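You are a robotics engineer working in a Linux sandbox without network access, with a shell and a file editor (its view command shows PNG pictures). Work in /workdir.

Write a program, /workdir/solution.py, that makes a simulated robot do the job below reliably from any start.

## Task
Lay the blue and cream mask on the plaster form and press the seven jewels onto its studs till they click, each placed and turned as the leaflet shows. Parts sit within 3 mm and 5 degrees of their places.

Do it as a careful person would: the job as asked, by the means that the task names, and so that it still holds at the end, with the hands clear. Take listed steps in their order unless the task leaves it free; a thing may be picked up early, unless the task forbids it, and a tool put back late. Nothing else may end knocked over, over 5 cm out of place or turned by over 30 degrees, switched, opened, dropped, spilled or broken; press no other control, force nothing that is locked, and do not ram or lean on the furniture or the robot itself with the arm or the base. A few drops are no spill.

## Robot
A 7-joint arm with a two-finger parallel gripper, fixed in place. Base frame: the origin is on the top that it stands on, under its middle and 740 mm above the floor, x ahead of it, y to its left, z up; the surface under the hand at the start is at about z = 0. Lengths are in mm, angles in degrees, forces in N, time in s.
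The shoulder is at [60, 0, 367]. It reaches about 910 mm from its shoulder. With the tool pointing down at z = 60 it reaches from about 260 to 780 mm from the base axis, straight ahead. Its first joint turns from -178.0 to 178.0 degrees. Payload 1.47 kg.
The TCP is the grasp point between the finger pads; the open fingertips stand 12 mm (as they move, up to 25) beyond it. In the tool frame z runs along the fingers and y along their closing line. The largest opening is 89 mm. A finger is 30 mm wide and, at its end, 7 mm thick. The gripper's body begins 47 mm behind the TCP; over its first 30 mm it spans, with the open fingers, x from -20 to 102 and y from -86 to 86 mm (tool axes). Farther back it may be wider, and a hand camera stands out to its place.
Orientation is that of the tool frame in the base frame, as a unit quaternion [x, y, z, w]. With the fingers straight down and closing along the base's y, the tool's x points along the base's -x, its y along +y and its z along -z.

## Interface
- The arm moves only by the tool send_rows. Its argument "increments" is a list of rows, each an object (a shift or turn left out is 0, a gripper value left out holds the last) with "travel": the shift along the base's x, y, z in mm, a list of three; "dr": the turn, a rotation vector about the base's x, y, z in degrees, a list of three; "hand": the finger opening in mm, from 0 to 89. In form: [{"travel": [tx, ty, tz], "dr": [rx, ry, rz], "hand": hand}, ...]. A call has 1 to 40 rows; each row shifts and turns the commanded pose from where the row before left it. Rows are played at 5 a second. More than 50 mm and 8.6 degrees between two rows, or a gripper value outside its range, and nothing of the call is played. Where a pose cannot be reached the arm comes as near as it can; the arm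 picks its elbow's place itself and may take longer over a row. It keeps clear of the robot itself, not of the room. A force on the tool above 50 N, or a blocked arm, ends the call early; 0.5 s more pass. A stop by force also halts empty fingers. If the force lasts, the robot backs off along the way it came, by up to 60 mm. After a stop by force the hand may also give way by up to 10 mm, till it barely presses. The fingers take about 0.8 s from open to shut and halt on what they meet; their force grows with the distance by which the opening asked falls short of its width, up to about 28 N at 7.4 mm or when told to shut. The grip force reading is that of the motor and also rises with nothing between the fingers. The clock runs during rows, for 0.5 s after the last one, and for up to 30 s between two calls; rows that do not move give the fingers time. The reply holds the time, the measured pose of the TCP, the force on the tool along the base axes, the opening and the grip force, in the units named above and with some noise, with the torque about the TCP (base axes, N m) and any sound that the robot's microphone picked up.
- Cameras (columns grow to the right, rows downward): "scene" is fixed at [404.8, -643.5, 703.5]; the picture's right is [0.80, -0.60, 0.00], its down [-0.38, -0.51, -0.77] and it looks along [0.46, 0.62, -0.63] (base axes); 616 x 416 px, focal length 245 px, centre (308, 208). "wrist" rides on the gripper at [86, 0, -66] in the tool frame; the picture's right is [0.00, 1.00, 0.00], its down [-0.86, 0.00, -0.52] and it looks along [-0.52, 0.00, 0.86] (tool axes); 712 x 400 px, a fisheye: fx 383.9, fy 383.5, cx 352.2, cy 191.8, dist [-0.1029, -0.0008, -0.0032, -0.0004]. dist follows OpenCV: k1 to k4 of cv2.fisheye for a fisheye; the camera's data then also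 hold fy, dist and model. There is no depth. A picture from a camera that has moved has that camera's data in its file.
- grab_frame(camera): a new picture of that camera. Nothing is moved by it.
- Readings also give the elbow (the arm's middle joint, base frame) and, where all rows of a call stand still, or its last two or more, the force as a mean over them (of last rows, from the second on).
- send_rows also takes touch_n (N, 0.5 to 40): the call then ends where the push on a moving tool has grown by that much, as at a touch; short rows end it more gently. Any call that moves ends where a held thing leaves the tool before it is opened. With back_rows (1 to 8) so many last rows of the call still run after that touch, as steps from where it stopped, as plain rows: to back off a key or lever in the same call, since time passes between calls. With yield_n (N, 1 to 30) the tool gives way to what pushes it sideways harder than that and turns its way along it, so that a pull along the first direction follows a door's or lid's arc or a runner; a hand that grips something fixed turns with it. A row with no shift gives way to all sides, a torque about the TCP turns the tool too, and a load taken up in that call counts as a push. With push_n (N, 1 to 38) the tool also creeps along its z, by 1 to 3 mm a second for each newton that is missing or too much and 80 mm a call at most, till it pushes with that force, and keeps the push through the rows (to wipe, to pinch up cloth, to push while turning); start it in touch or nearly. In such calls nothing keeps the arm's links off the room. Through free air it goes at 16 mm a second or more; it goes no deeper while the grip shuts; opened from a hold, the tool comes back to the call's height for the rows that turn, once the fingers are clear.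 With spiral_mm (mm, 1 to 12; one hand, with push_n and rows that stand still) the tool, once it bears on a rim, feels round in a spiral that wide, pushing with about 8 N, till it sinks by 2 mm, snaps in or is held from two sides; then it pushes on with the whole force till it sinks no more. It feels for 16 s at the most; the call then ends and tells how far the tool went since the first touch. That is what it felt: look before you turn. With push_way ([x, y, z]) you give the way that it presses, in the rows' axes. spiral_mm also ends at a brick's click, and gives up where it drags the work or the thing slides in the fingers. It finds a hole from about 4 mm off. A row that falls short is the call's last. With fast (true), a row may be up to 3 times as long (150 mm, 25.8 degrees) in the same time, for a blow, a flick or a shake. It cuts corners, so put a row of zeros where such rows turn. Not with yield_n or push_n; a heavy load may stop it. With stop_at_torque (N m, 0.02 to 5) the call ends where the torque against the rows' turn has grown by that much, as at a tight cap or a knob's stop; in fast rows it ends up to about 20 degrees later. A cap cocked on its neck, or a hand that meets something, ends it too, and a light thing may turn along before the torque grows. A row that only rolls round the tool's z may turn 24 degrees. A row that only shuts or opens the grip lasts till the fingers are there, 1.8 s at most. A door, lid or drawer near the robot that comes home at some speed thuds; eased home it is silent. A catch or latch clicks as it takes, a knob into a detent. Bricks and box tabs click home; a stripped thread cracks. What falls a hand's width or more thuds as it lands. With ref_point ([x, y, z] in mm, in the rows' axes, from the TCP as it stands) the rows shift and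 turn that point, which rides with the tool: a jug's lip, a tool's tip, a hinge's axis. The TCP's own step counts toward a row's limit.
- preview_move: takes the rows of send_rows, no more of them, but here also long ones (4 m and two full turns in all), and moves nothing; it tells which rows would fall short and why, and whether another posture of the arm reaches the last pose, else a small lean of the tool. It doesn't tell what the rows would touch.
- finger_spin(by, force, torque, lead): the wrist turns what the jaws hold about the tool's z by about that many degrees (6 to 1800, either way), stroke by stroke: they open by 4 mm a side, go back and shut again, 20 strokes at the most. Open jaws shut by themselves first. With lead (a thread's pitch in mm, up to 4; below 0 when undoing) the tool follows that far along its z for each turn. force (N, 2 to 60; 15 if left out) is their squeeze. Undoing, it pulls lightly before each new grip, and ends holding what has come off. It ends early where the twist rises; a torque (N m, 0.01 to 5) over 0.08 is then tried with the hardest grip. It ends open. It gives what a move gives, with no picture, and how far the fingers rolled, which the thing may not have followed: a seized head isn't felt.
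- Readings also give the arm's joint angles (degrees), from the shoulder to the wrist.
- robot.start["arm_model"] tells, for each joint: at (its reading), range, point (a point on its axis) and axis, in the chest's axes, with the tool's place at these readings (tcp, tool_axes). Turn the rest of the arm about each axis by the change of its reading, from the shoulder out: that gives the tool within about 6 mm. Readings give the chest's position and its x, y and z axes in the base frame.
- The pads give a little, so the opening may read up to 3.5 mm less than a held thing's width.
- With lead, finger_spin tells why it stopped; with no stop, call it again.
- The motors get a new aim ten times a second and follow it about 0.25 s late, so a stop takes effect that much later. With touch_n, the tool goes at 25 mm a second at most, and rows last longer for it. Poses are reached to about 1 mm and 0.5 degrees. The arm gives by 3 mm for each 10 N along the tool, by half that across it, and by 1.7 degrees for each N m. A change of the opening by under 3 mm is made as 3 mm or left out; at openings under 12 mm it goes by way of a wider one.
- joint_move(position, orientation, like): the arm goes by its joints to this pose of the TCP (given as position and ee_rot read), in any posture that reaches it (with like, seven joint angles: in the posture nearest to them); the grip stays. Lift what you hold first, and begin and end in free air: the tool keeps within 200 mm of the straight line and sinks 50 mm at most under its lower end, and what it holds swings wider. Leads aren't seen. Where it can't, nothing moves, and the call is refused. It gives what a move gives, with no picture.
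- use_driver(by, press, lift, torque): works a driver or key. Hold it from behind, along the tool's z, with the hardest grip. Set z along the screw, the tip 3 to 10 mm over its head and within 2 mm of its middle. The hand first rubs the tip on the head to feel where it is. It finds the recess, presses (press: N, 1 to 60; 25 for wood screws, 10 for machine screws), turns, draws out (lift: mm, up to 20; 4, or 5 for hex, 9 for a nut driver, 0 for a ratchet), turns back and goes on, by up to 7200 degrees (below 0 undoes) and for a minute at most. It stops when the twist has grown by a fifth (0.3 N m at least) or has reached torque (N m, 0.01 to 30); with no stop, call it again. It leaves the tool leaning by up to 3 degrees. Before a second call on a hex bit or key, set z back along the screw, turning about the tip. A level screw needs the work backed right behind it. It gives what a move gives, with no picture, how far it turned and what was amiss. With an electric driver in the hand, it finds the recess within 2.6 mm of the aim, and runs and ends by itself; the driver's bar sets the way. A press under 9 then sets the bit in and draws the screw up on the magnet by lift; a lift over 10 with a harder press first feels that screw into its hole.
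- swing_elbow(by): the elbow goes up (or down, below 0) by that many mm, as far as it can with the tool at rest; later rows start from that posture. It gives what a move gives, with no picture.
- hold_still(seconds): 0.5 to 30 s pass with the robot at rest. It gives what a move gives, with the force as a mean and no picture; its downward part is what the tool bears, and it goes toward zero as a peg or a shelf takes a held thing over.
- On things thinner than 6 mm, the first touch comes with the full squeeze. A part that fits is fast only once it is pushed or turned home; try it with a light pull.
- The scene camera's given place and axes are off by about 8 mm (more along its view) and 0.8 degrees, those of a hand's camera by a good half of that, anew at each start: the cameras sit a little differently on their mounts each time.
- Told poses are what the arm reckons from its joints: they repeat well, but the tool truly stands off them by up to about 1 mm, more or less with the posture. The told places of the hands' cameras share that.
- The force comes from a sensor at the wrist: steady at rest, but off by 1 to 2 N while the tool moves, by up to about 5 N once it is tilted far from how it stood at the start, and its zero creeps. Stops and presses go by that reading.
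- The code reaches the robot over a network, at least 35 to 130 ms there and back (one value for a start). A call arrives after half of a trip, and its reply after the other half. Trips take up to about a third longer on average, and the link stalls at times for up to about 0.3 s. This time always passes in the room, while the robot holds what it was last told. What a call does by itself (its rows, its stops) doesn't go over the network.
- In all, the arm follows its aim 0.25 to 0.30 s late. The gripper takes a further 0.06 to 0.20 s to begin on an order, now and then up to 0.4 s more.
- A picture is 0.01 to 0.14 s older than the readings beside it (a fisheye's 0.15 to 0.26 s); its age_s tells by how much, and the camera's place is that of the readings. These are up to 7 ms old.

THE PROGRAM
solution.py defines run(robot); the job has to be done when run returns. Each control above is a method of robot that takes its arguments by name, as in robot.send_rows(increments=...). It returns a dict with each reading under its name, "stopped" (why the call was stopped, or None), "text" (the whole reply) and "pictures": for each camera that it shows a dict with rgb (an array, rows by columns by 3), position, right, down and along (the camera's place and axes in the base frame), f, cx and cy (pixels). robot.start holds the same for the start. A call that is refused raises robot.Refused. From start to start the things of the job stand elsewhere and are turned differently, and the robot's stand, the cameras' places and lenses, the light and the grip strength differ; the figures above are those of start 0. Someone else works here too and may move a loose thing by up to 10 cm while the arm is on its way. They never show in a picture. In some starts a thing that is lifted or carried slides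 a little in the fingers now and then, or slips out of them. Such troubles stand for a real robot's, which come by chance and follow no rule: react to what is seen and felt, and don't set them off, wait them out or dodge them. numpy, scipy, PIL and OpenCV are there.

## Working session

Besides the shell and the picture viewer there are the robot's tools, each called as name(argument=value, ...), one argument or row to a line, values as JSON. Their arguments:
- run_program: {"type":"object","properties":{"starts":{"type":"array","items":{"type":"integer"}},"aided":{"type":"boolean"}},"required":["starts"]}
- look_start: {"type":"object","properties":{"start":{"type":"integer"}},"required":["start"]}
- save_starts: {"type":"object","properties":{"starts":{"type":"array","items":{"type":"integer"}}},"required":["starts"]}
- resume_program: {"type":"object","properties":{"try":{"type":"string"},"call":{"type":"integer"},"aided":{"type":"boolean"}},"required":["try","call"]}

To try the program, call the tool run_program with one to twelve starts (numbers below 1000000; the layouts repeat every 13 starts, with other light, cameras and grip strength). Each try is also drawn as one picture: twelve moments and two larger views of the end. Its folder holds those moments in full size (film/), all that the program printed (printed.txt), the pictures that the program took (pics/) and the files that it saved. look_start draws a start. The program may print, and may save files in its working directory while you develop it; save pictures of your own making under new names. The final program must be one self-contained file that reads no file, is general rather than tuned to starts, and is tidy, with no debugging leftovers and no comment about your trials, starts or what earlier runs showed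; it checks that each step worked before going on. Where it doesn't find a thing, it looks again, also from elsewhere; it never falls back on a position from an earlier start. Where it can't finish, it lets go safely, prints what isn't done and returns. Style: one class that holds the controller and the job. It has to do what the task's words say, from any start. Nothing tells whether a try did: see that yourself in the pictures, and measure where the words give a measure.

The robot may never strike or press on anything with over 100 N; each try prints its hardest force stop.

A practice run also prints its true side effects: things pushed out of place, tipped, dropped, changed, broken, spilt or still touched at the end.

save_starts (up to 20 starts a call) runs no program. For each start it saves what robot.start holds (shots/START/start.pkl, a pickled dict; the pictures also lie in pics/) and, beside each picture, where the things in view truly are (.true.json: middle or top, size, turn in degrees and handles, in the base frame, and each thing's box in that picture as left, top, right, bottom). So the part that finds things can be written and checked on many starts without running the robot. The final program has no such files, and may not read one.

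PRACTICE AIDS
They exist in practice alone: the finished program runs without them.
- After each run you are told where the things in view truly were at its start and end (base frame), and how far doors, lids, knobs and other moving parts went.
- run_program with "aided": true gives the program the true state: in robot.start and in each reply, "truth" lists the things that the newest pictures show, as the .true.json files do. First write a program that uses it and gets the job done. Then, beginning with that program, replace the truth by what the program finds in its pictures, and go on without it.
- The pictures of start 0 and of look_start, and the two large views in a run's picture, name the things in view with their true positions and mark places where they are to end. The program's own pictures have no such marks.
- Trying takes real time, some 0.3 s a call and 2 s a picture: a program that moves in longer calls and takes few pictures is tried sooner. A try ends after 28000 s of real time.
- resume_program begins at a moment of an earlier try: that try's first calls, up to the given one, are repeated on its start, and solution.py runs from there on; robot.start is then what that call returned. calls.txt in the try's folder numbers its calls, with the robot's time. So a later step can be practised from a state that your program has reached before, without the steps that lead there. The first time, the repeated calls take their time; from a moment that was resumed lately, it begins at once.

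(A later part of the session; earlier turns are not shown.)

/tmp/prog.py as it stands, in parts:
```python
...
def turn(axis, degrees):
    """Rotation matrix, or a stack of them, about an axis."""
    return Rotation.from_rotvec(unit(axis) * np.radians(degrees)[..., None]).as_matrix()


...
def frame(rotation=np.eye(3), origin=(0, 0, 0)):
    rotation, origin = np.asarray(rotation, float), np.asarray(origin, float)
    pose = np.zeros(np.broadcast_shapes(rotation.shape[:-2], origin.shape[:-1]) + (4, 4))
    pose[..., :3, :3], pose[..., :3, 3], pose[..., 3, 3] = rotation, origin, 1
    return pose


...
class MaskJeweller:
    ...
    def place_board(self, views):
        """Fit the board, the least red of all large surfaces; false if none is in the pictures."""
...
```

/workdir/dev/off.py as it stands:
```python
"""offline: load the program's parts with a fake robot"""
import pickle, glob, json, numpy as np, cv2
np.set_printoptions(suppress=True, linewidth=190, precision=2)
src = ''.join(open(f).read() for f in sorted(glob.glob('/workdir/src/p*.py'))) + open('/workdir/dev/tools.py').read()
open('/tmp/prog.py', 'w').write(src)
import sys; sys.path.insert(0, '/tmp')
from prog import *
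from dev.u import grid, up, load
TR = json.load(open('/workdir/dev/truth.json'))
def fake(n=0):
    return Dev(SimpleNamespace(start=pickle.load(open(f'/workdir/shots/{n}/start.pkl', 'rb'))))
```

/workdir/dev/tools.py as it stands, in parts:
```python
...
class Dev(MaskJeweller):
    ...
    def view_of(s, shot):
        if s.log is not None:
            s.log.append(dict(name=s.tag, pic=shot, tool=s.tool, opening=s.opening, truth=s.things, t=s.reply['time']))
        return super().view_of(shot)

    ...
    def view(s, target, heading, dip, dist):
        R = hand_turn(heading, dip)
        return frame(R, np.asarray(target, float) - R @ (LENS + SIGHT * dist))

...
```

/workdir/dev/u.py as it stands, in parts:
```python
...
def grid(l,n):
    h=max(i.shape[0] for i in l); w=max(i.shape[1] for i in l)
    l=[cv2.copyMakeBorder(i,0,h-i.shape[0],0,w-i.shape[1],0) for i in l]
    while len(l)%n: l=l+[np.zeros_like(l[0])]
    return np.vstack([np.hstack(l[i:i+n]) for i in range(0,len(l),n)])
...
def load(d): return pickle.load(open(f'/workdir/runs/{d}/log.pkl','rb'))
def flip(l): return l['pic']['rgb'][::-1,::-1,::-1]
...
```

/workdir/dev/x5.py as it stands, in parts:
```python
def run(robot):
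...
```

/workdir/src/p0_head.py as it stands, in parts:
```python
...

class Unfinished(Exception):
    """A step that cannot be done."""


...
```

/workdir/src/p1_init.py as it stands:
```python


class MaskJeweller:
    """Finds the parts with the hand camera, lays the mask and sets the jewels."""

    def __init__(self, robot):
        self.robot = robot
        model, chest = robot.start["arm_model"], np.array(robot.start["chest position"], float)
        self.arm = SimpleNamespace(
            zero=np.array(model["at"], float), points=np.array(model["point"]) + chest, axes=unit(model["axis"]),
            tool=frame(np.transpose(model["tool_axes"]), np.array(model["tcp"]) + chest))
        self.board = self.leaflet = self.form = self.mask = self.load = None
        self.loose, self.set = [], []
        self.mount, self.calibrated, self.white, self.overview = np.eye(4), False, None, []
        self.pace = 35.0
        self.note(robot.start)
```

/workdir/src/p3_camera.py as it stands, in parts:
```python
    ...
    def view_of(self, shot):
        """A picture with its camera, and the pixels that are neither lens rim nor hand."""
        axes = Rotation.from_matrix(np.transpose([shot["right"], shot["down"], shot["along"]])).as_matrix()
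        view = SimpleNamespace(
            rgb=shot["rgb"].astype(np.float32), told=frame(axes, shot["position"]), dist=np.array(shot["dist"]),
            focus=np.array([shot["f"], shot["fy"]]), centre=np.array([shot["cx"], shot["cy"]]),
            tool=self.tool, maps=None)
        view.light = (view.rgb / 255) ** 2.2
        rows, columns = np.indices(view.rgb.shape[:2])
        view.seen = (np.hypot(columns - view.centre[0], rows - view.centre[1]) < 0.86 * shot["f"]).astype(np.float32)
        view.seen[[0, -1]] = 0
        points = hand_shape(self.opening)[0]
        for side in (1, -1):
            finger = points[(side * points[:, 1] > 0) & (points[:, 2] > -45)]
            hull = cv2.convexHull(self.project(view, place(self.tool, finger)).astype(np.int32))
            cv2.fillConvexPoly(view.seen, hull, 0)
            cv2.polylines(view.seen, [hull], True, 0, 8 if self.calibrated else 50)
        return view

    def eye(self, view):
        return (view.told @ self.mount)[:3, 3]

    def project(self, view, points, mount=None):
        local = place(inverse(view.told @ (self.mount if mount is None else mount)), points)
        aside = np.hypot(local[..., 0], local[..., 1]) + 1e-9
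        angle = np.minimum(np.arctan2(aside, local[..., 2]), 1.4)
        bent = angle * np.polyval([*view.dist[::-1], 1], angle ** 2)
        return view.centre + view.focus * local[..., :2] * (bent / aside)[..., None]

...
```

run_program(
  starts=[13,1,16,17,18,6,7,22,23,12],
  aided=true,
)

```text
start 13: the program ran to its end; ended at 212 s after 105 calls; force stops 0; side effects: none; picture: runs/016_start13/film.png
truly, at the start (base frame, mm): plaster face form middle [249.0, 519.0, 37.0], turned -42.0 degrees; blue and cream mask middle [334.0, 765.0, 32.0], turned 98.0 degrees; red teardrop jewel middle [449.0, 264.0, 7.0], turned -135.0 degrees; green pointed jewel middle [267.0, 299.0, 16.0], turned -166.0 degrees; green pointed jewel middle [231.0, 206.0, 16.0], turned -24.0 degrees; purple round jewel middle [307.0, 315.0, 16.0], turned 1.0 degrees; purple round jewel middle [405.0, 496.0, 16.0], turned -14.0 degrees; orange square jewel middle [167.0, 315.0, 16.0], turned -175.0 degrees; orange square jewel middle [322.0, 149.0, 16.0], turned 106.0 degrees; jewel leaflet middle [571.0, 543.0, 133.0], turned -94.0 degrees; jewel project board middle [295.0, 540.0, 5.0], turned -90.0 degrees
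truly, at the end (base frame, mm): plaster face form middle [249.0, 519.0, 37.0], turned -42.0 degrees; blue and cream mask middle [334.0, 765.0, 32.0], turned 98.0 degrees; red teardrop jewel middle [449.0, 264.0, 7.0], turned -135.0 degrees; green pointed jewel middle [267.0, 299.0, 16.0], turned -166.0 degrees; green pointed jewel middle [231.0, 206.0, 16.0], turned -24.0 degrees; purple round jewel middle [307.0, 315.0, 16.0], turned 1.0 degrees; purple round jewel middle [405.0, 496.0, 16.0], turned -14.0 degrees; orange square jewel middle [167.0, 315.0, 16.0], turned -175.0 degrees; orange square jewel middle [322.0, 149.0, 16.0], turned 106.0 degrees; jewel project board middle [295.0, 540.0, 5.0], turned -90.0 degrees; purple ribbon reel middle [115.0, -200.0, 8.0], turned -90.0 degrees
[288. 540.   0.] -89.50000000036056 [ 93.99 108.98 113.47]
4
3
3 3 3 3 3 3 3

start 1: the program ran to its end; ended at 220 s after 111 calls; force stops 0; side effects: none; picture: runs/016_start1/film.png
truly, at the start (base frame, mm): plaster face form middle [425.0, 155.0, 36.0], turned -79.0 degrees; blue and cream mask middle [145.0, 315.0, 32.0], turned -174.0 degrees; red teardrop jewel middle [710.0, 171.0, 16.0], turned 150.0 degrees; green pointed jewel middle [635.0, 229.0, 16.0], turned -34.0 degrees; green pointed jewel middle [722.0, 403.0, 16.0], turned -168.0 degrees; purple round jewel middle [653.0, 406.0, 16.0], turned 177.0 degrees; purple round jewel middle [426.0, 292.0, 16.0], turned -39.0 degrees; orange square jewel middle [712.0, 251.0, 16.0], turned -78.0 degrees; orange square jewel middle [517.0, 268.0, 16.0], turned 127.0 degrees; jewel leaflet middle [333.0, 569.0, 133.0], turned -1.0 degrees; jewel project board middle [380.0, 289.0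, 5.0], turned 2.0 degrees
truly, at the end (base frame, mm): plaster face form middle [425.0, 155.0, 36.0], turned -79.0 degrees; blue and cream mask middle [145.0, 315.0, 32.0], turned -174.0 degrees; red teardrop jewel middle [710.0, 171.0, 16.0], turned 150.0 degrees; green pointed jewel middle [635.0, 229.0, 16.0], turned -34.0 degrees; green pointed jewel middle [722.0, 403.0, 16.0], turned -168.0 degrees; purple round jewel middle [653.0, 406.0, 16.0], turned 177.0 degrees; purple round jewel middle [426.0, 292.0, 16.0], turned -39.0 degrees; orange square jewel middle [712.0, 251.0, 16.0], turned -78.0 degrees; orange square jewel middle [517.0, 268.0, 16.0], turned 127.0 degrees; jewel project board middle [380.0, 289.0, 5.0], turned 2.0 degrees; jewel leaflet middle [333.0, 569.0, 133.0], turned -1.0 degrees
[376. 292.   0.] 2.4999999999944995 [112.31 121.9  126.8 ]
4
3
3 3 3 3 3 3 3

start 16: the program ran to its end; ended at 242 s after 115 calls; force stops 0; side effects: none; picture: runs/016_start16/film.png
truly, at the start (base frame, mm): plaster face form middle [596.0, -157.0, 37.0], turned -85.0 degrees; blue and cream mask middle [820.0, -333.0, 32.0], turned -23.0 degrees; red teardrop jewel middle [287.0, -305.0, 16.0], turned 122.0 degrees; green pointed jewel middle [497.0, -242.0, 16.0], turned 6.0 degrees; green pointed jewel middle [359.0, -243.0, 16.0], turned 61.0 degrees; purple round jewel middle [467.0, -172.0, 16.0], turned -20.0 degrees; purple round jewel middle [370.0, -381.0, 16.0], turned -9.0 degrees; orange square jewel middle [208.0, -303.0, 16.0], turned -112.0 degrees; orange square jewel middle [260.0, -381.0, 16.0], turned -56.0 degrees; jewel project board middle [576.0, -284.0, 5.0], turned -177.0 degrees; jewel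 leaflet middle [538.0, -566.0, 133.0], turned -178.0 degrees
truly, at the end (base frame, mm): plaster face form middle [596.0, -157.0, 37.0], turned -85.0 degrees; blue and cream mask middle [820.0, -333.0, 32.0], turned -23.0 degrees; red teardrop jewel middle [269.0, -238.0, 16.0], turned 127.0 degrees; green pointed jewel middle [497.0, -242.0, 16.0], turned 6.0 degrees; green pointed jewel middle [359.0, -243.0, 16.0], turned 61.0 degrees; purple round jewel middle [467.0, -172.0, 16.0], turned -20.0 degrees; purple round jewel middle [370.0, -381.0, 16.0], turned -9.0 degrees; orange square jewel middle [208.0, -303.0, 16.0], turned -112.0 degrees; orange square jewel middle [260.0, -381.0, 16.0], turned -56.0 degrees; jewel leaflet middle [538.0, -566.0, 133.0], turned -178.0 degrees; jewel project board middle [576.0, -284.0, 5.0], turned -177.0 degrees
[ 584. -284.    0.] -176.50000000018653 [100.93 110.31 106.56]
4
3
3 3 3 3 3 3 3

start 17: the program ran to its end; ended at 209 s after 111 calls; force stops 0; side effects: none; picture: runs/016_start17/film.png
truly, at the start (base frame, mm): plaster face form middle [310.0, 259.0, 37.0], turned 0.0 degrees; blue and cream mask middle [81.0, 368.0, 32.0], turned -176.0 degrees; red teardrop jewel middle [603.0, 357.0, 16.0], turned 110.0 degrees; green pointed jewel middle [447.0, 269.0, 16.0], turned -94.0 degrees; green pointed jewel middle [414.0, 177.0, 16.0], turned 2.0 degrees; purple round jewel middle [265.0, 134.0, 7.0], turned -59.0 degrees; purple round jewel middle [503.0, 400.0, 16.0], turned -127.0 degrees; orange square jewel middle [678.0, 303.0, 16.0], turned -128.0 degrees; orange square jewel middle [511.0, 204.0, 16.0], turned 104.0 degrees
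truly, at the end (base frame, mm): plaster face form middle [310.0, 259.0, 37.0], turned 0.0 degrees; blue and cream mask middle [81.0, 368.0, 32.0], turned -176.0 degrees; red teardrop jewel middle [603.0, 357.0, 16.0], turned 110.0 degrees; green pointed jewel middle [447.0, 269.0, 16.0], turned -94.0 degrees; green pointed jewel middle [414.0, 177.0, 16.0], turned 2.0 degrees; purple round jewel middle [265.0, 134.0, 7.0], turned -59.0 degrees; purple round jewel middle [503.0, 400.0, 16.0], turned -127.0 degrees; orange square jewel middle [678.0, 303.0, 16.0], turned -128.0 degrees; orange square jewel middle [511.0, 204.0, 16.0], turned 104.0 degrees; jewel project board middle [310.0, 295.0, 5.0], turned 0.0 degrees
[320. 300.   0.] -0.49999999999950007 [107.12 119.31 117.28]
4
3
3 3 3 3 3 3 3

start 18: the program ran to its end; ended at 228 s after 116 calls; force stops 0; side effects: none; picture: runs/016_start18/film.png
truly, at the start (base frame, mm): plaster face form middle [302.0, 231.0, 37.0], turned -77.0 degrees; blue and cream mask middle [14.0, 276.0, 32.0], turned 6.0 degrees; red teardrop jewel middle [666.0, 295.0, 13.0], turned 111.0 degrees; green pointed jewel middle [187.0, 185.0, 16.0], turned 144.0 degrees; green pointed jewel middle [435.0, 159.0, 13.0], turned 59.0 degrees; purple round jewel middle [554.0, 258.0, 16.0], turned -50.0 degrees; purple round jewel middle [402.0, 288.0, 16.0], turned 36.0 degrees; orange square jewel middle [506.0, 350.0, 16.0], turned -145.0 degrees; orange square jewel middle [589.0, 361.0, 16.0], turned -106.0 degrees
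truly, at the end (base frame, mm): plaster face form middle [302.0, 231.0, 37.0], turned -77.0 degrees; blue and cream mask middle [14.0, 276.0, 32.0], turned 6.0 degrees; red teardrop jewel middle [666.0, 295.0, 13.0], turned 111.0 degrees; green pointed jewel middle [187.0, 185.0, 16.0], turned 144.0 degrees; green pointed jewel middle [435.0, 159.0, 13.0], turned 59.0 degrees; purple round jewel middle [554.0, 258.0, 16.0], turned -50.0 degrees; orange square jewel middle [506.0, 350.0, 16.0], turned -145.0 degrees; orange square jewel middle [589.0, 361.0, 16.0], turned -106.0 degrees; jewel project board middle [260.0, 295.0, 5.0], turned 0.0 degrees; jewel leaflet middle [269.0, 581.0, 133.0], turned 0.0 degrees
[256. 300.   0.] 0.49999999999950007 [85.16 95.35 94.06]
4
3
3 3 3 3 3 3 3

start 6: the program ran to its end; ended at 234 s after 111 calls; force stops 0; side effects: none; picture: runs/016_start6/film.png
truly, at the start (base frame, mm): plaster face form middle [229.0, -336.0, 37.0], turned -46.0 degrees; blue and cream mask middle [256.0, -73.0, 32.0], turned -82.0 degrees; red teardrop jewel middle [192.0, -626.0, 16.0], turned 51.0 degrees; green pointed jewel middle [336.0, -637.0, 16.0], turned -77.0 degrees; green pointed jewel middle [238.0, -692.0, 16.0], turned -104.0 degrees; purple round jewel middle [191.0, -711.0, 16.0], turned 52.0 degrees; purple round jewel middle [363.0, -391.0, 16.0], turned 72.0 degrees; orange square jewel middle [395.0, -630.0, 16.0], turned -48.0 degrees; orange square jewel middle [294.0, -608.0, 16.0], turned -33.0 degrees; jewel project board middle [285.0, -319.0, 5.0], turned -88.0 degrees; jewel leaflet middle [578.0, -424.0, 133.0], turned -88.0 degrees
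truly, at the end (base frame, mm): plaster face form middle [229.0, -336.0, 37.0], turned -46.0 degrees; blue and cream mask middle [256.0, -73.0, 32.0], turned -82.0 degrees; red teardrop jewel middle [192.0, -626.0, 16.0], turned 51.0 degrees; green pointed jewel middle [336.0, -637.0, 16.0], turned -77.0 degrees; green pointed jewel middle [238.0, -692.0, 16.0], turned -104.0 degrees; purple round jewel middle [191.0, -711.0, 16.0], turned 52.0 degrees; purple round jewel middle [363.0, -391.0, 16.0], turned 72.0 degrees; orange square jewel middle [358.0, -574.0, 16.0], turned -50.0 degrees; orange square jewel middle [294.0, -608.0, 16.0], turned -33.0 degrees; jewel project board middle [285.0, -319.0, 5.0], turned -88.0 degrees; jewel leaflet middle [578.0, -424.0, 133.0], turned -88.0 degrees
[ 288. -316.    0.] -87.50000000036553 [105.23 109.1  100.14]
4
3
3 3 3 3 3 3 3

start 7: the program ran to its end; ended at 226 s after 109 calls; force stops 0; side effects: none; picture: runs/016_start7/film.png
truly, at the start (base frame, mm): plaster face form middle [566.0, 194.0, 37.0], turned -135.0 degrees; blue and cream mask middle [788.0, 313.0, 32.0], turned -122.0 degrees; red teardrop jewel middle [391.0, -142.0, 16.0], turned -121.0 degrees; green pointed jewel middle [492.0, 240.0, 16.0], turned -128.0 degrees; green pointed jewel middle [415.0, -105.0, 16.0], turned -2.0 degrees; purple round jewel middle [370.0, 10.0, 16.0], turned -98.0 degrees; purple round jewel middle [618.0, 57.0, 16.0], turned 42.0 degrees; orange square jewel middle [433.0, -39.0, 16.0], turned 167.0 degrees; orange square jewel middle [378.0, 166.0, 7.0], turned -24.0 degrees; jewel project board middle [592.0, 169.0, 5.0], turned -135.0 degrees
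truly, at the end (base frame, mm): plaster face form middle [566.0, 194.0, 37.0], turned -135.0 degrees; blue and cream mask middle [788.0, 313.0, 32.0], turned -122.0 degrees; red teardrop jewel middle [391.0, -142.0, 16.0], turned -121.0 degrees; green pointed jewel middle [492.0, 240.0, 16.0], turned -128.0 degrees; green pointed jewel middle [415.0, -105.0, 16.0], turned -2.0 degrees; purple round jewel middle [370.0, 10.0, 16.0], turned -98.0 degrees; purple round jewel middle [618.0, 57.0, 16.0], turned 42.0 degrees; orange square jewel middle [433.0, -39.0, 16.0], turned 167.0 degrees; orange square jewel middle [378.0, 166.0, 7.0], turned -24.0 degrees; jewel project board middle [592.0, 169.0, 5.0], turned -135.0 degrees; jewel leaflet middle [725.0, -73.0, 133.0], turned -140.0 degrees
[592. 172.   0.] -135.50000000026955 [83.29 84.51 81.94]
4
3
3 3 3 3 3 3 3

start 22: the program ran to its end; ended at 218 s after 107 calls; force stops 0; side effects: none; picture: runs/016_start22/film.png
truly, at the start (base frame, mm): plaster face form middle [610.0, 261.0, 37.0], turned 143.0 degrees; blue and cream mask middle [765.0, 386.0, 32.0], turned -129.0 degrees; red teardrop jewel middle [425.0, 194.0, 16.0], turned 160.0 degrees; green pointed jewel middle [441.0, -98.0, 16.0], turned 62.0 degrees; green pointed jewel middle [400.0, 129.0, 16.0], turned -160.0 degrees; purple round jewel middle [332.0, 58.0, 16.0], turned -38.0 degrees; purple round jewel middle [584.0, 41.0, 16.0], turned 151.0 degrees; orange square jewel middle [428.0, -55.0, 16.0], turned -14.0 degrees; orange square jewel middle [313.0, -71.0, 16.0], turned -40.0 degrees
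truly, at the end (base frame, mm): plaster face form middle [610.0, 261.0, 37.0], turned 143.0 degrees; blue and cream mask middle [765.0, 386.0, 32.0], turned -129.0 degrees; red teardrop jewel middle [425.0, 194.0, 16.0], turned 160.0 degrees; green pointed jewel middle [441.0, -98.0, 16.0], turned 62.0 degrees; green pointed jewel middle [400.0, 129.0, 16.0], turned -160.0 degrees; purple round jewel middle [332.0, 58.0, 16.0], turned -38.0 degrees; purple round jewel middle [584.0, 41.0, 16.0], turned 151.0 degrees; orange square jewel middle [428.0, -55.0, 16.0], turned -14.0 degrees; orange square jewel middle [313.0, -71.0, 16.0], turned -40.0 degrees; jewel project board middle [606.0, 197.0, 5.0], turned -135.0 degrees; jewel leaflet middle [726.0, -42.0, 133.0], turned -137.0 degrees
[608. 196.   0.] -134.50000000027055 [118.61 120.9  113.87]
4
3
3 3 3 3 3 3 3

start 23: the program ran to its end; ended at 199 s after 112 calls; force stops 0; side effects: none; picture: runs/016_start23/film.png
truly, at the start (base frame, mm): plaster face form middle [260.0, 259.0, 37.0], turned 0.0 degrees; blue and cream mask middle [14.0, 276.0, 32.0], turned 6.0 degrees; red teardrop jewel middle [657.0, 280.0, 16.0], turned -75.0 degrees; green pointed jewel middle [223.0, 139.0, 7.0], turned -27.0 degrees; green pointed jewel middle [582.0, 344.0, 16.0], turned -142.0 degrees; purple round jewel middle [392.0, 156.0, 11.0], turned -78.0 degrees; purple round jewel middle [420.0, 411.0, 16.0], turned 167.0 degrees; orange square jewel middle [514.0, 157.0, 11.0], turned -122.0 degrees; orange square jewel middle [406.0, 195.0, 16.0], turned -26.0 degrees
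truly, at the end (base frame, mm): plaster face form middle [260.0, 259.0, 37.0], turned 0.0 degrees; blue and cream mask middle [14.0, 276.0, 32.0], turned 6.0 degrees; red teardrop jewel middle [657.0, 280.0, 16.0], turned -75.0 degrees; green pointed jewel middle [223.0, 139.0, 7.0], turned -27.0 degrees; green pointed jewel middle [600.0, 289.0, 16.0], turned -144.0 degrees; purple round jewel middle [392.0, 156.0, 11.0], turned -78.0 degrees; purple round jewel middle [420.0, 411.0, 16.0], turned 167.0 degrees; orange square jewel middle [514.0, 157.0, 11.0], turned -122.0 degrees; orange square jewel middle [406.0, 195.0, 16.0], turned -26.0 degrees; jewel project board middle [260.0, 295.0, 5.0], turned 0.0 degrees; jewel leaflet middle [224.0, 572.0, 133.0], turned 2.0 degrees
[256. 292.   0.] 0.49999999999950007 [121.22 126.18 119.01]
4
3
3 3 3 3 3 3 3

start 12: the program ran to its end; ended at 230 s after 114 calls; force stops 0; side effects: none; picture: runs/016_start12/film.png
truly, at the start (base frame, mm): plaster face form middle [342.0, 133.0, 35.0], turned -70.0 degrees; blue and cream mask middle [93.0, 257.0, 32.0], turned 7.0 degrees; red teardrop jewel middle [743.0, 286.0, 14.0], turned 64.0 degrees; green pointed jewel middle [182.0, 175.0, 16.0], turned 175.0 degrees; green pointed jewel middle [682.0, 346.0, 16.0], turned -73.0 degrees; purple round jewel middle [638.0, 166.0, 16.0], turned 56.0 degrees; purple round jewel middle [318.0, 327.0, 16.0], turned -171.0 degrees; orange square jewel middle [448.0, 186.0, 16.0], turned 109.0 degrees; orange square jewel middle [512.0, 197.0, 16.0], turned 106.0 degrees; jewel project board middle [339.0, 280.0, 5.0], turned 1.0 degrees
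truly, at the end (base frame, mm): plaster face form middle [342.0, 133.0, 35.0], turned -70.0 degrees; blue and cream mask middle [93.0, 257.0, 32.0], turned 7.0 degrees; red teardrop jewel middle [743.0, 286.0, 14.0], turned 64.0 degrees; green pointed jewel middle [182.0, 175.0, 16.0], turned 175.0 degrees; green pointed jewel middle [682.0, 346.0, 16.0], turned -73.0 degrees; purple round jewel middle [638.0, 166.0, 16.0], turned 56.0 degrees; purple round jewel middle [318.0, 327.0, 16.0], turned -171.0 degrees; orange square jewel middle [448.0, 186.0, 16.0], turned 109.0 degrees; orange square jewel middle [512.0, 197.0, 16.0], turned 106.0 degrees; jewel project board middle [339.0, 280.0, 5.0], turned 1.0 degrees; jewel leaflet middle [288.0, 564.0, 133.0], turned 4.0 degrees
[344. 284.   0.] 0.49999999999950007 [ 94.73 104.38 102.87]
4
3
3 3 3 3 3 3 3
```

```bash
cd /workdir && python3 - <<'E'
from dev.u import *
import glob
ims=[]
for d in ('015_start2','015_start24','015_start8','016_start13','016_start16'):
    L=load(d); o=[l for l in L if l['name']=='over'][-3:]; f=[l for l in L if l['name']=='form']
    ims+= [cv2.resize(flip(l),(445,250)) for l in o+f[1:2]]
cv2.imwrite('pics/a.png',grid(ims,4))
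E
```

```text
(no output)
```

View /workdir/pics/a.png

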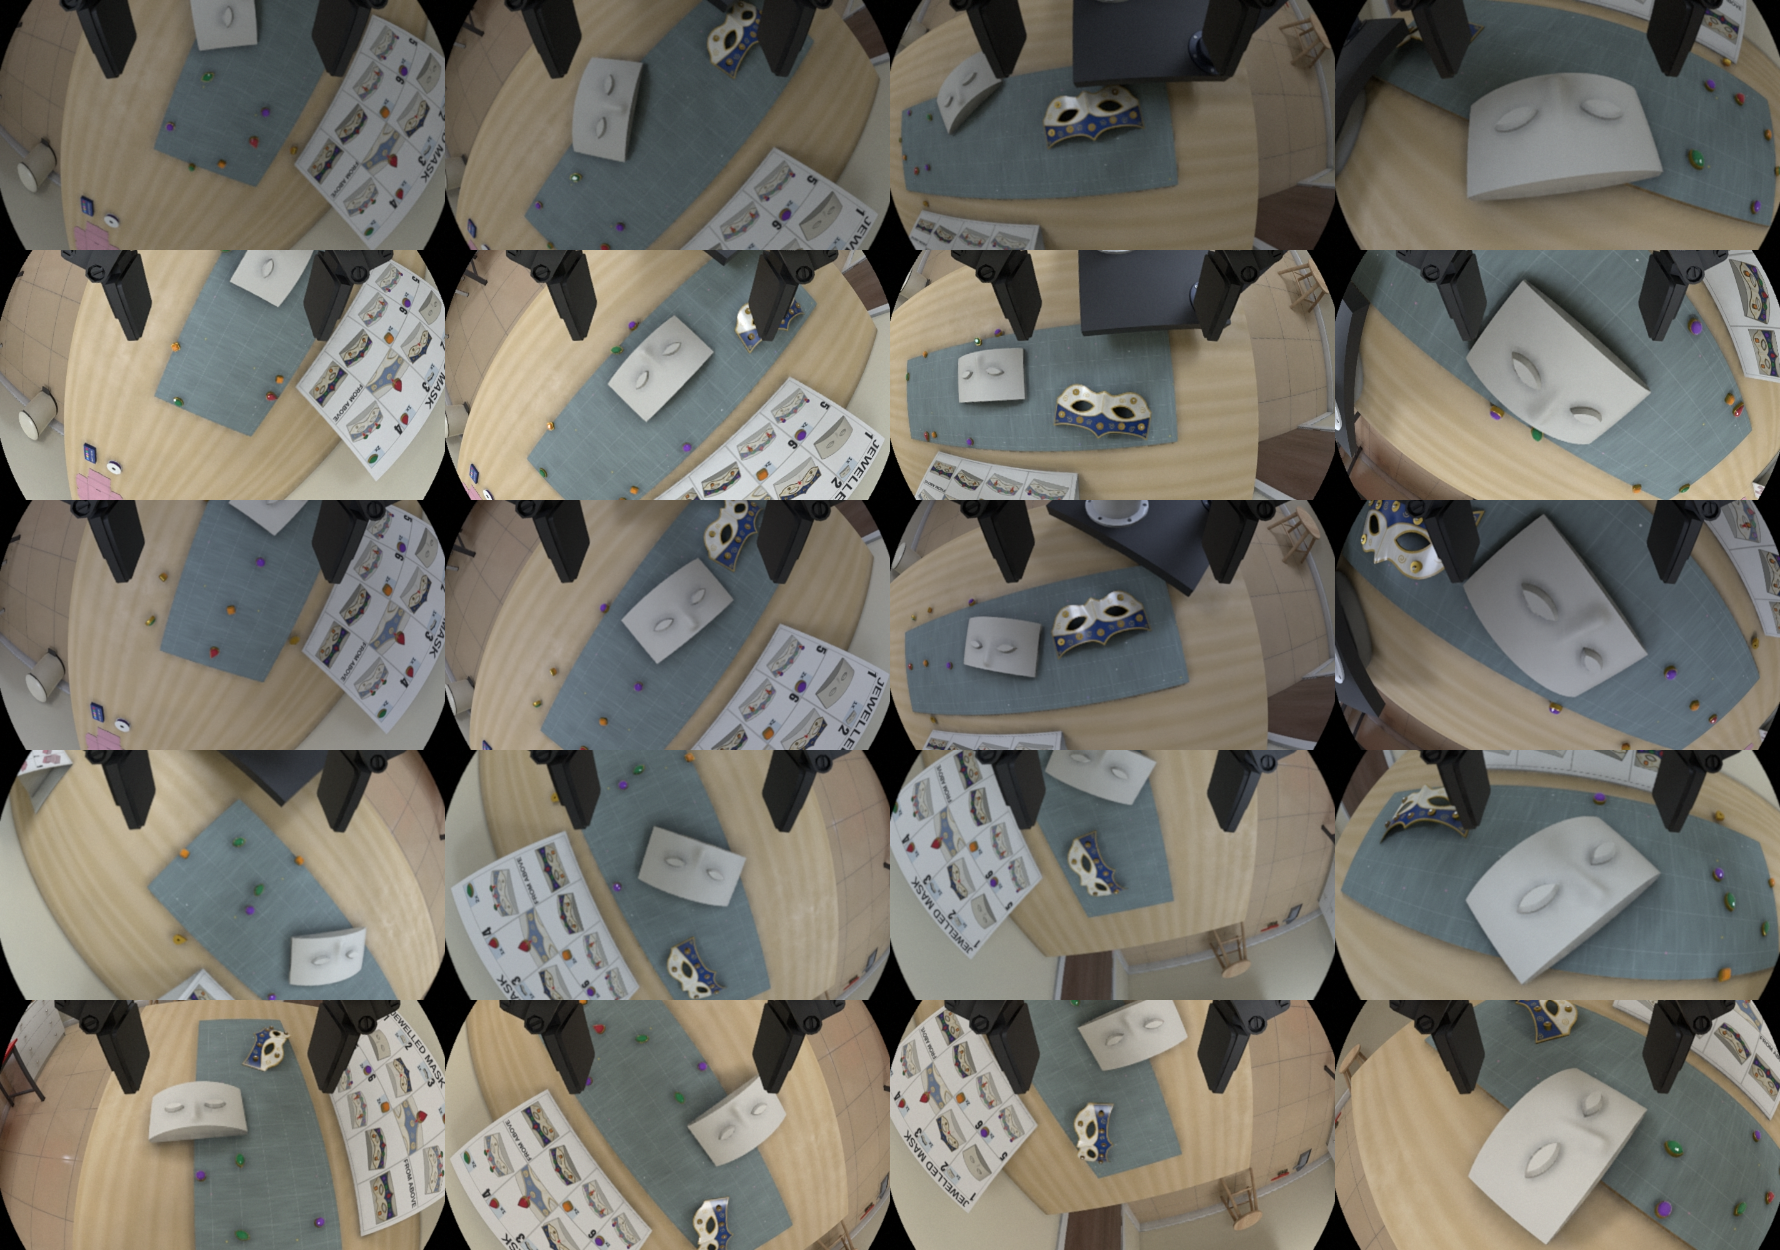

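```bash
cd /workdir && cat >> dev/off.py <<'E'
RUNS = ['016_start13', '016_start1', '015_start2', '016_start16', '016_start17', '016_start18', '016_start6', '016_start7', '015_start8', '016_start22', '016_start23', '015_start24', '016_start12']
def data(run, mount=True):
    """(controller, list of views with .name/.truth); board, white and the cached mount are set"""
    import os
    n = int(run.split('start')[1]); s = fake(n % 13); s.log = None; L = load(run); V = []
    f = f'/workdir/dev/cache/{run}.pkl'; C = pickle.load(open(f, 'rb')) if os.path.exists(f) else {}
    if mount and 'mount' in C: s.mount, s.calibrated = C['mount'], True
    for l in L:
        s.tool, s.opening = l['tool'], l['opening']; v = s.view_of(l['pic']); v.name = l['name']; v.truth = l['truth']; V.append(v)
    s.overview = [v for v in V if v.name == 'over'][-3:]
    if 'white' in C:
        s.white, s.board = C['white'], C['board']
        if mount:
            for k in ('form', 'mask', 'leaflet'): setattr(s, k, C.get(k))
    else:
        s.place_board(s.overview); cache(run, white=s.white, board=s.board)
    s.T = TR[str(n % 13)]
    return s, V
def cache(run, **k):
    import os
    os.makedirs('/workdir/dev/cache', exist_ok=True); f = f'/workdir/dev/cache/{run}.pkl'
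    C = pickle.load(open(f, 'rb')) if os.path.exists(f) else {}; C.update(k); pickle.dump(C, open(f, 'wb'))
def tpose(t): return frame(turn(Z, t['yaw']), [*t['centre'][:2], t['foot_top_z'][0]])
def show(ims, n, name='a'): cv2.imwrite(f'/workdir/pics/{name}.png', grid([np.clip(i, 0, 255).astype(np.uint8)[..., ::-1] for i in ims], n))
E
cat > /tmp/t.py <<'E'
from dev.off import *
ims=[]
for r in RUNS[:12]:
    s,V=data(r); I=np.full((480,480,3),255,np.float32)
    for k in np.arange(-2,2.1,.5):
        c=int(200+k*110); I[:,c:c+1]=200; I[240-int(k*110)]=200
    for v in V:
        if v.name.startswith('{') or v.name=='mask':
            if v.name=='mask': p=v.rgb[90:240:2,200:500:2]
            else: p=v.rgb[140:240,300:400]
            p=cv2.blur(p,(2,2)).reshape(-1,3); n=p/(s.white*np.exp([.11,0,-.03]))*100; l=np.log(n+6)
            x=np.clip(200+(l[:,0]-l[:,1])*110,0,479).astype(int); y=np.clip(240-(l[:,2]-l[:,1])*110,0,479).astype(int)
            I[y,x]=p
    cv2.putText(I,r,(5,20),0,.6,(0,0,0)); ims.append(I)
show(ims,4)
E
dev/py /tmp/t.py
```

```text
(no output)
```

View /workdir/pics/a.png

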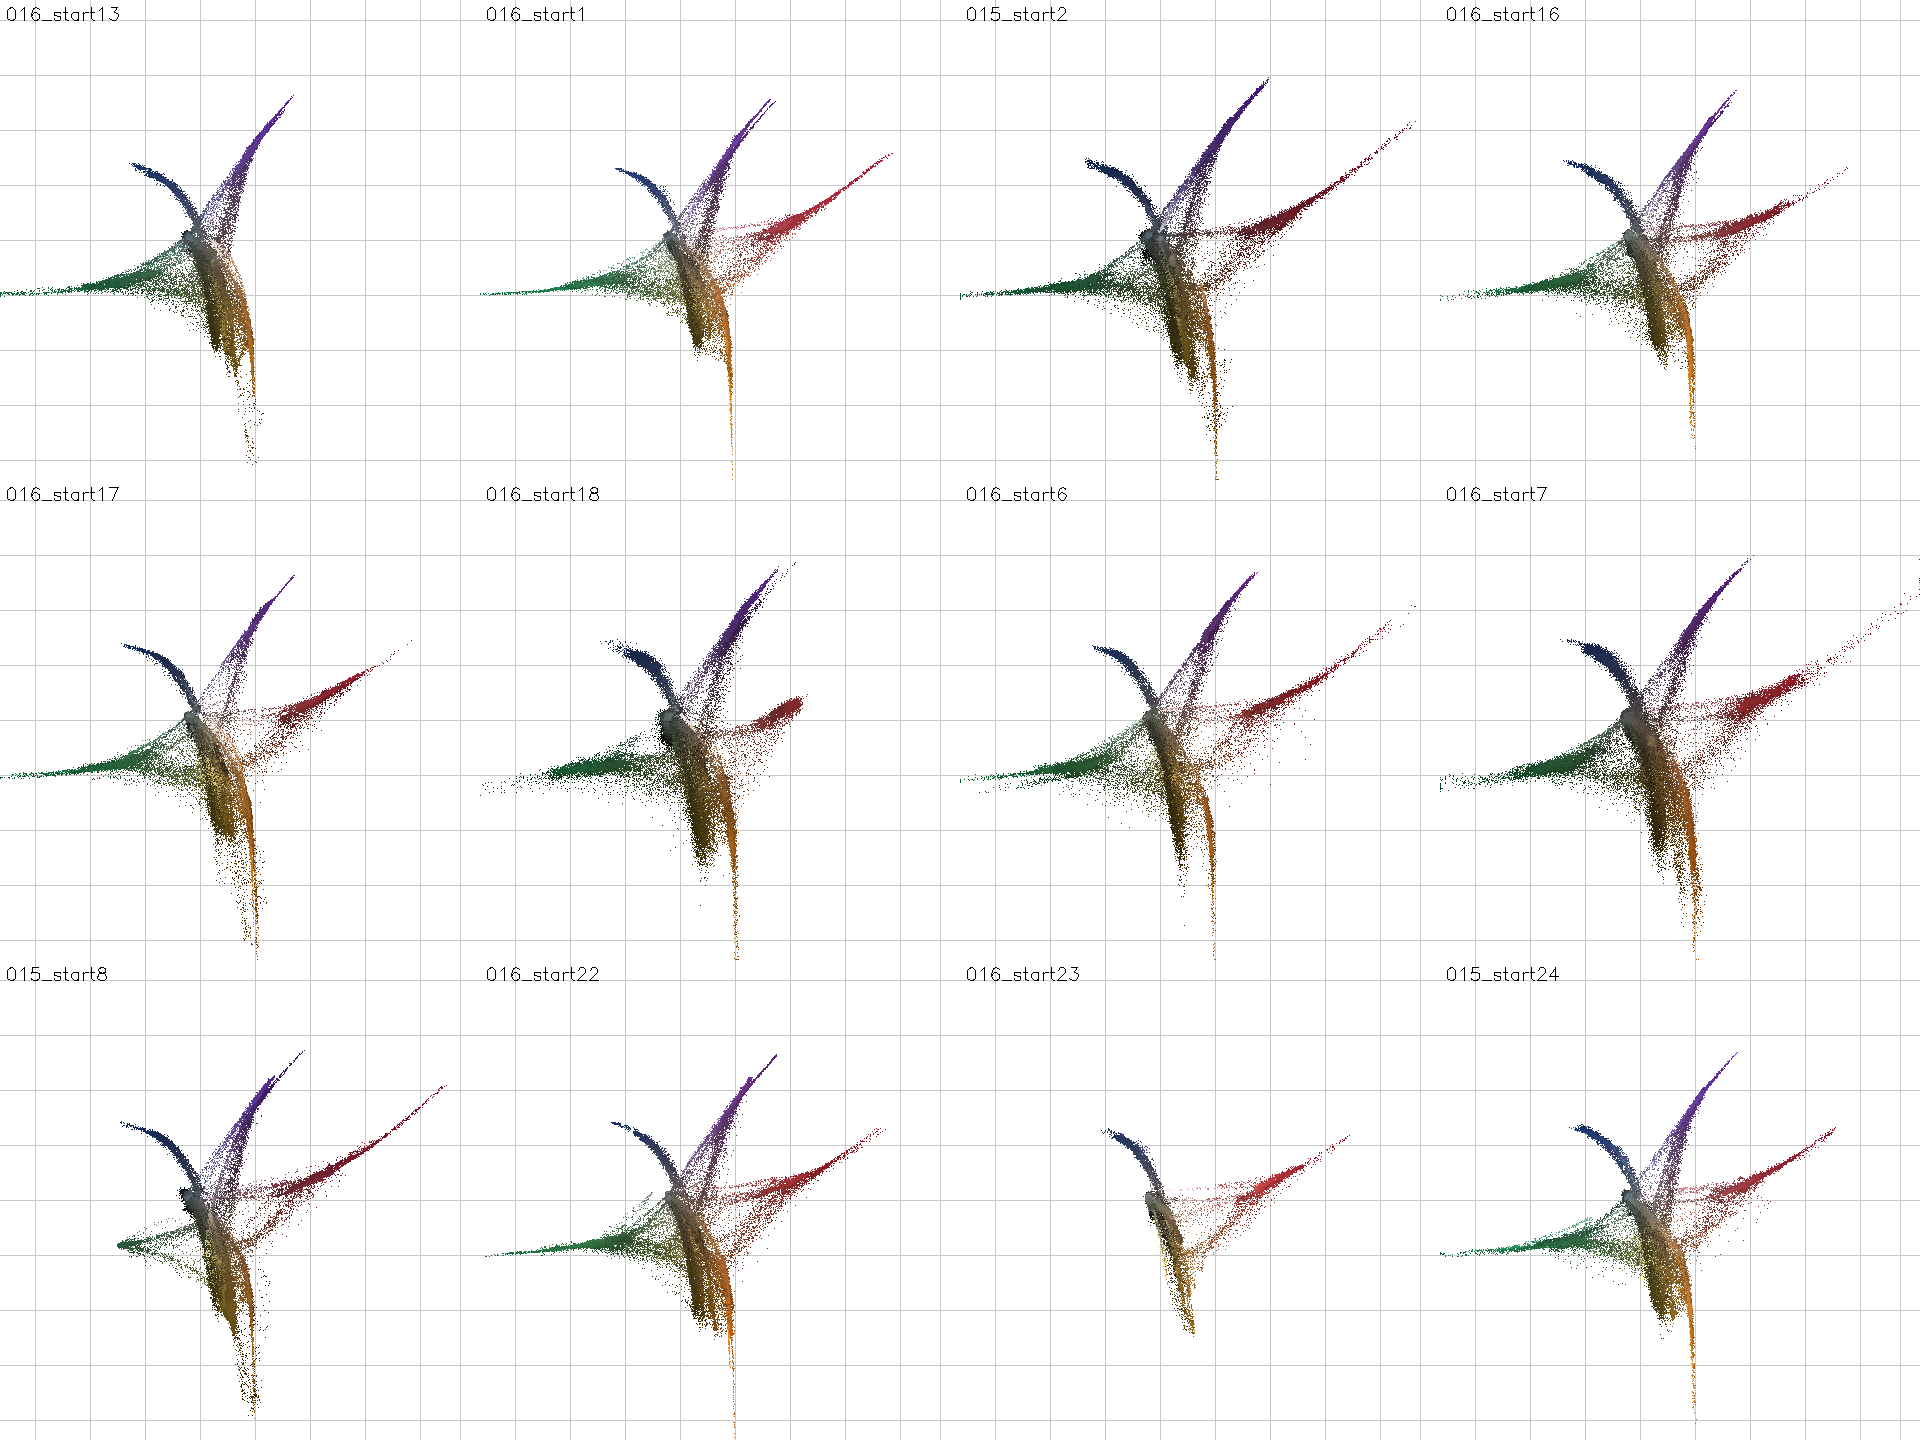

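```bash
cd /workdir && python3 - <<'E'
p='/workdir/src/p0_head.py'; s=open(p).read()
s=s.replace('''

class Unfinished''','''
# Each colour is a run of tints (log red/green, log blue/green), with the plaster as white.
BOARD_TINT = np.array([-0.11, 0.0, 0.03])
TINTS = {"board": ((-0.12, 0.04), (-0.1, -0.02)), "pale": ((0.0, 0.0), (0.02, -0.05)),
         "wood": ((0.08, -0.15), (0.2, -0.36)), "blue": ((-0.18, 0.32), (-0.7, 0.75)),
         "gold": ((0.16, -0.62), (0.3, -1.3)), "orange": ((0.44, -0.6), (0.52, -2.0)),
         "red": ((0.55, 0.0), (2.0, 1.0)), "green": ((-0.4, -0.3), (-2.0, -0.5)),
         "purple": ((0.24, 0.36), (1.0, 1.5))}


class Unfinished''',1)
s+='''

def colour_chart():
    """How much each tint from -2 to 2, in steps of 0.02, belongs to each colour."""
    steps = np.linspace(-2, 2, 201)
    tints, away = np.stack(np.meshgrid(steps, steps), -1), []
    for first, last in np.array(list(TINTS.values())):
        along = np.clip((tints - first) @ (last - first) / np.sum((last - first) ** 2), 0, 1)
        away.append(np.linalg.norm(tints - first - along[..., None] * (last - first), axis=-1))
    share = np.exp(-np.array(away) / (0.015 + 0.04 * np.minimum(np.linalg.norm(tints, axis=-1), 0.7)))
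    return dict(zip(TINTS, np.float32(share / share.sum(0))))
'''
open(p,'w').write(s)
p='/workdir/src/p3_camera.py'; s=open(p).read()
s=s.replace("tool=self.tool, maps=None)","tool=self.tool, colours={})")
s=s.replace('''    def eye(self, view):''','''    def colour(self, view, name):
        """How much each pixel has that colour, from 0 to 1."""
        if name not in view.colours:
            level = cv2.GaussianBlur(view.rgb, (0, 0), 0.6) * np.float32(100 * np.exp(BOARD_TINT) / self.white)
            log = np.log(level + 6)
            spot = np.clip((log[..., [0, 2]] - log[..., 1:2] + 2) * 50, 0, 200)
            lit = np.clip((level.max(-1) - 14) / 12, 0, 1)
            view.colours[name] = cv2.remap(self.chart[name], np.ascontiguousarray(spot), None, cv2.INTER_LINEAR) * lit
        return view.colours[name]

    def eye(self, view):''')
open(p,'w').write(s)
p='/workdir/src/p1_init.py'; s=open(p).read()
s=s.replace("        self.pace = 35.0\n","        self.chart, self.pace = colour_chart(), 35.0\n")
open(p,'w').write(s)
E
cat >> dev/off.py <<'E'
PAL = dict(board=(60, 90, 90), pale=(230, 230, 230), wood=(150, 120, 110), blue=(0, 60, 255), gold=(255, 255, 0), orange=(255, 120, 0), red=(255, 0, 0), green=(0, 200, 0), purple=(170, 0, 255))
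def paint(s, v): return sum(s.colour(v, k)[..., None] * np.float32(c) for k, c in PAL.items())
E
cat > /tmp/t.py <<'E'
from dev.off import *
ims=[]
for r in ('015_start2','015_start8','016_start13','016_start18','016_start7','015_start24'):
    s,V=data(r); J=[v for v in V if v.name.startswith('{')]
    J.sort(key=lambda v:-(json.loads(v.name)['tilt']+50*('orange' in v.name)+30*(json.loads(v.name)['centre'][2]<14)))
    J=J[:15]; J=[J[i] for i in (0,1,2,3,4,5,7,8,10,11,13,14)]
    for f in (lambda v:v.rgb*1.2,lambda v:paint(s,v)):
        for v in J:
            u=s.project(v,np.array(json.loads(v.name)['centre'],float)).astype(int)
            ims.append(up(f(v)[u[1]-50:u[1]+50,u[0]-50:u[0]+50],1.5))
show(ims,12)
E
dev/py /tmp/t.py
```

```text
(no output)
```

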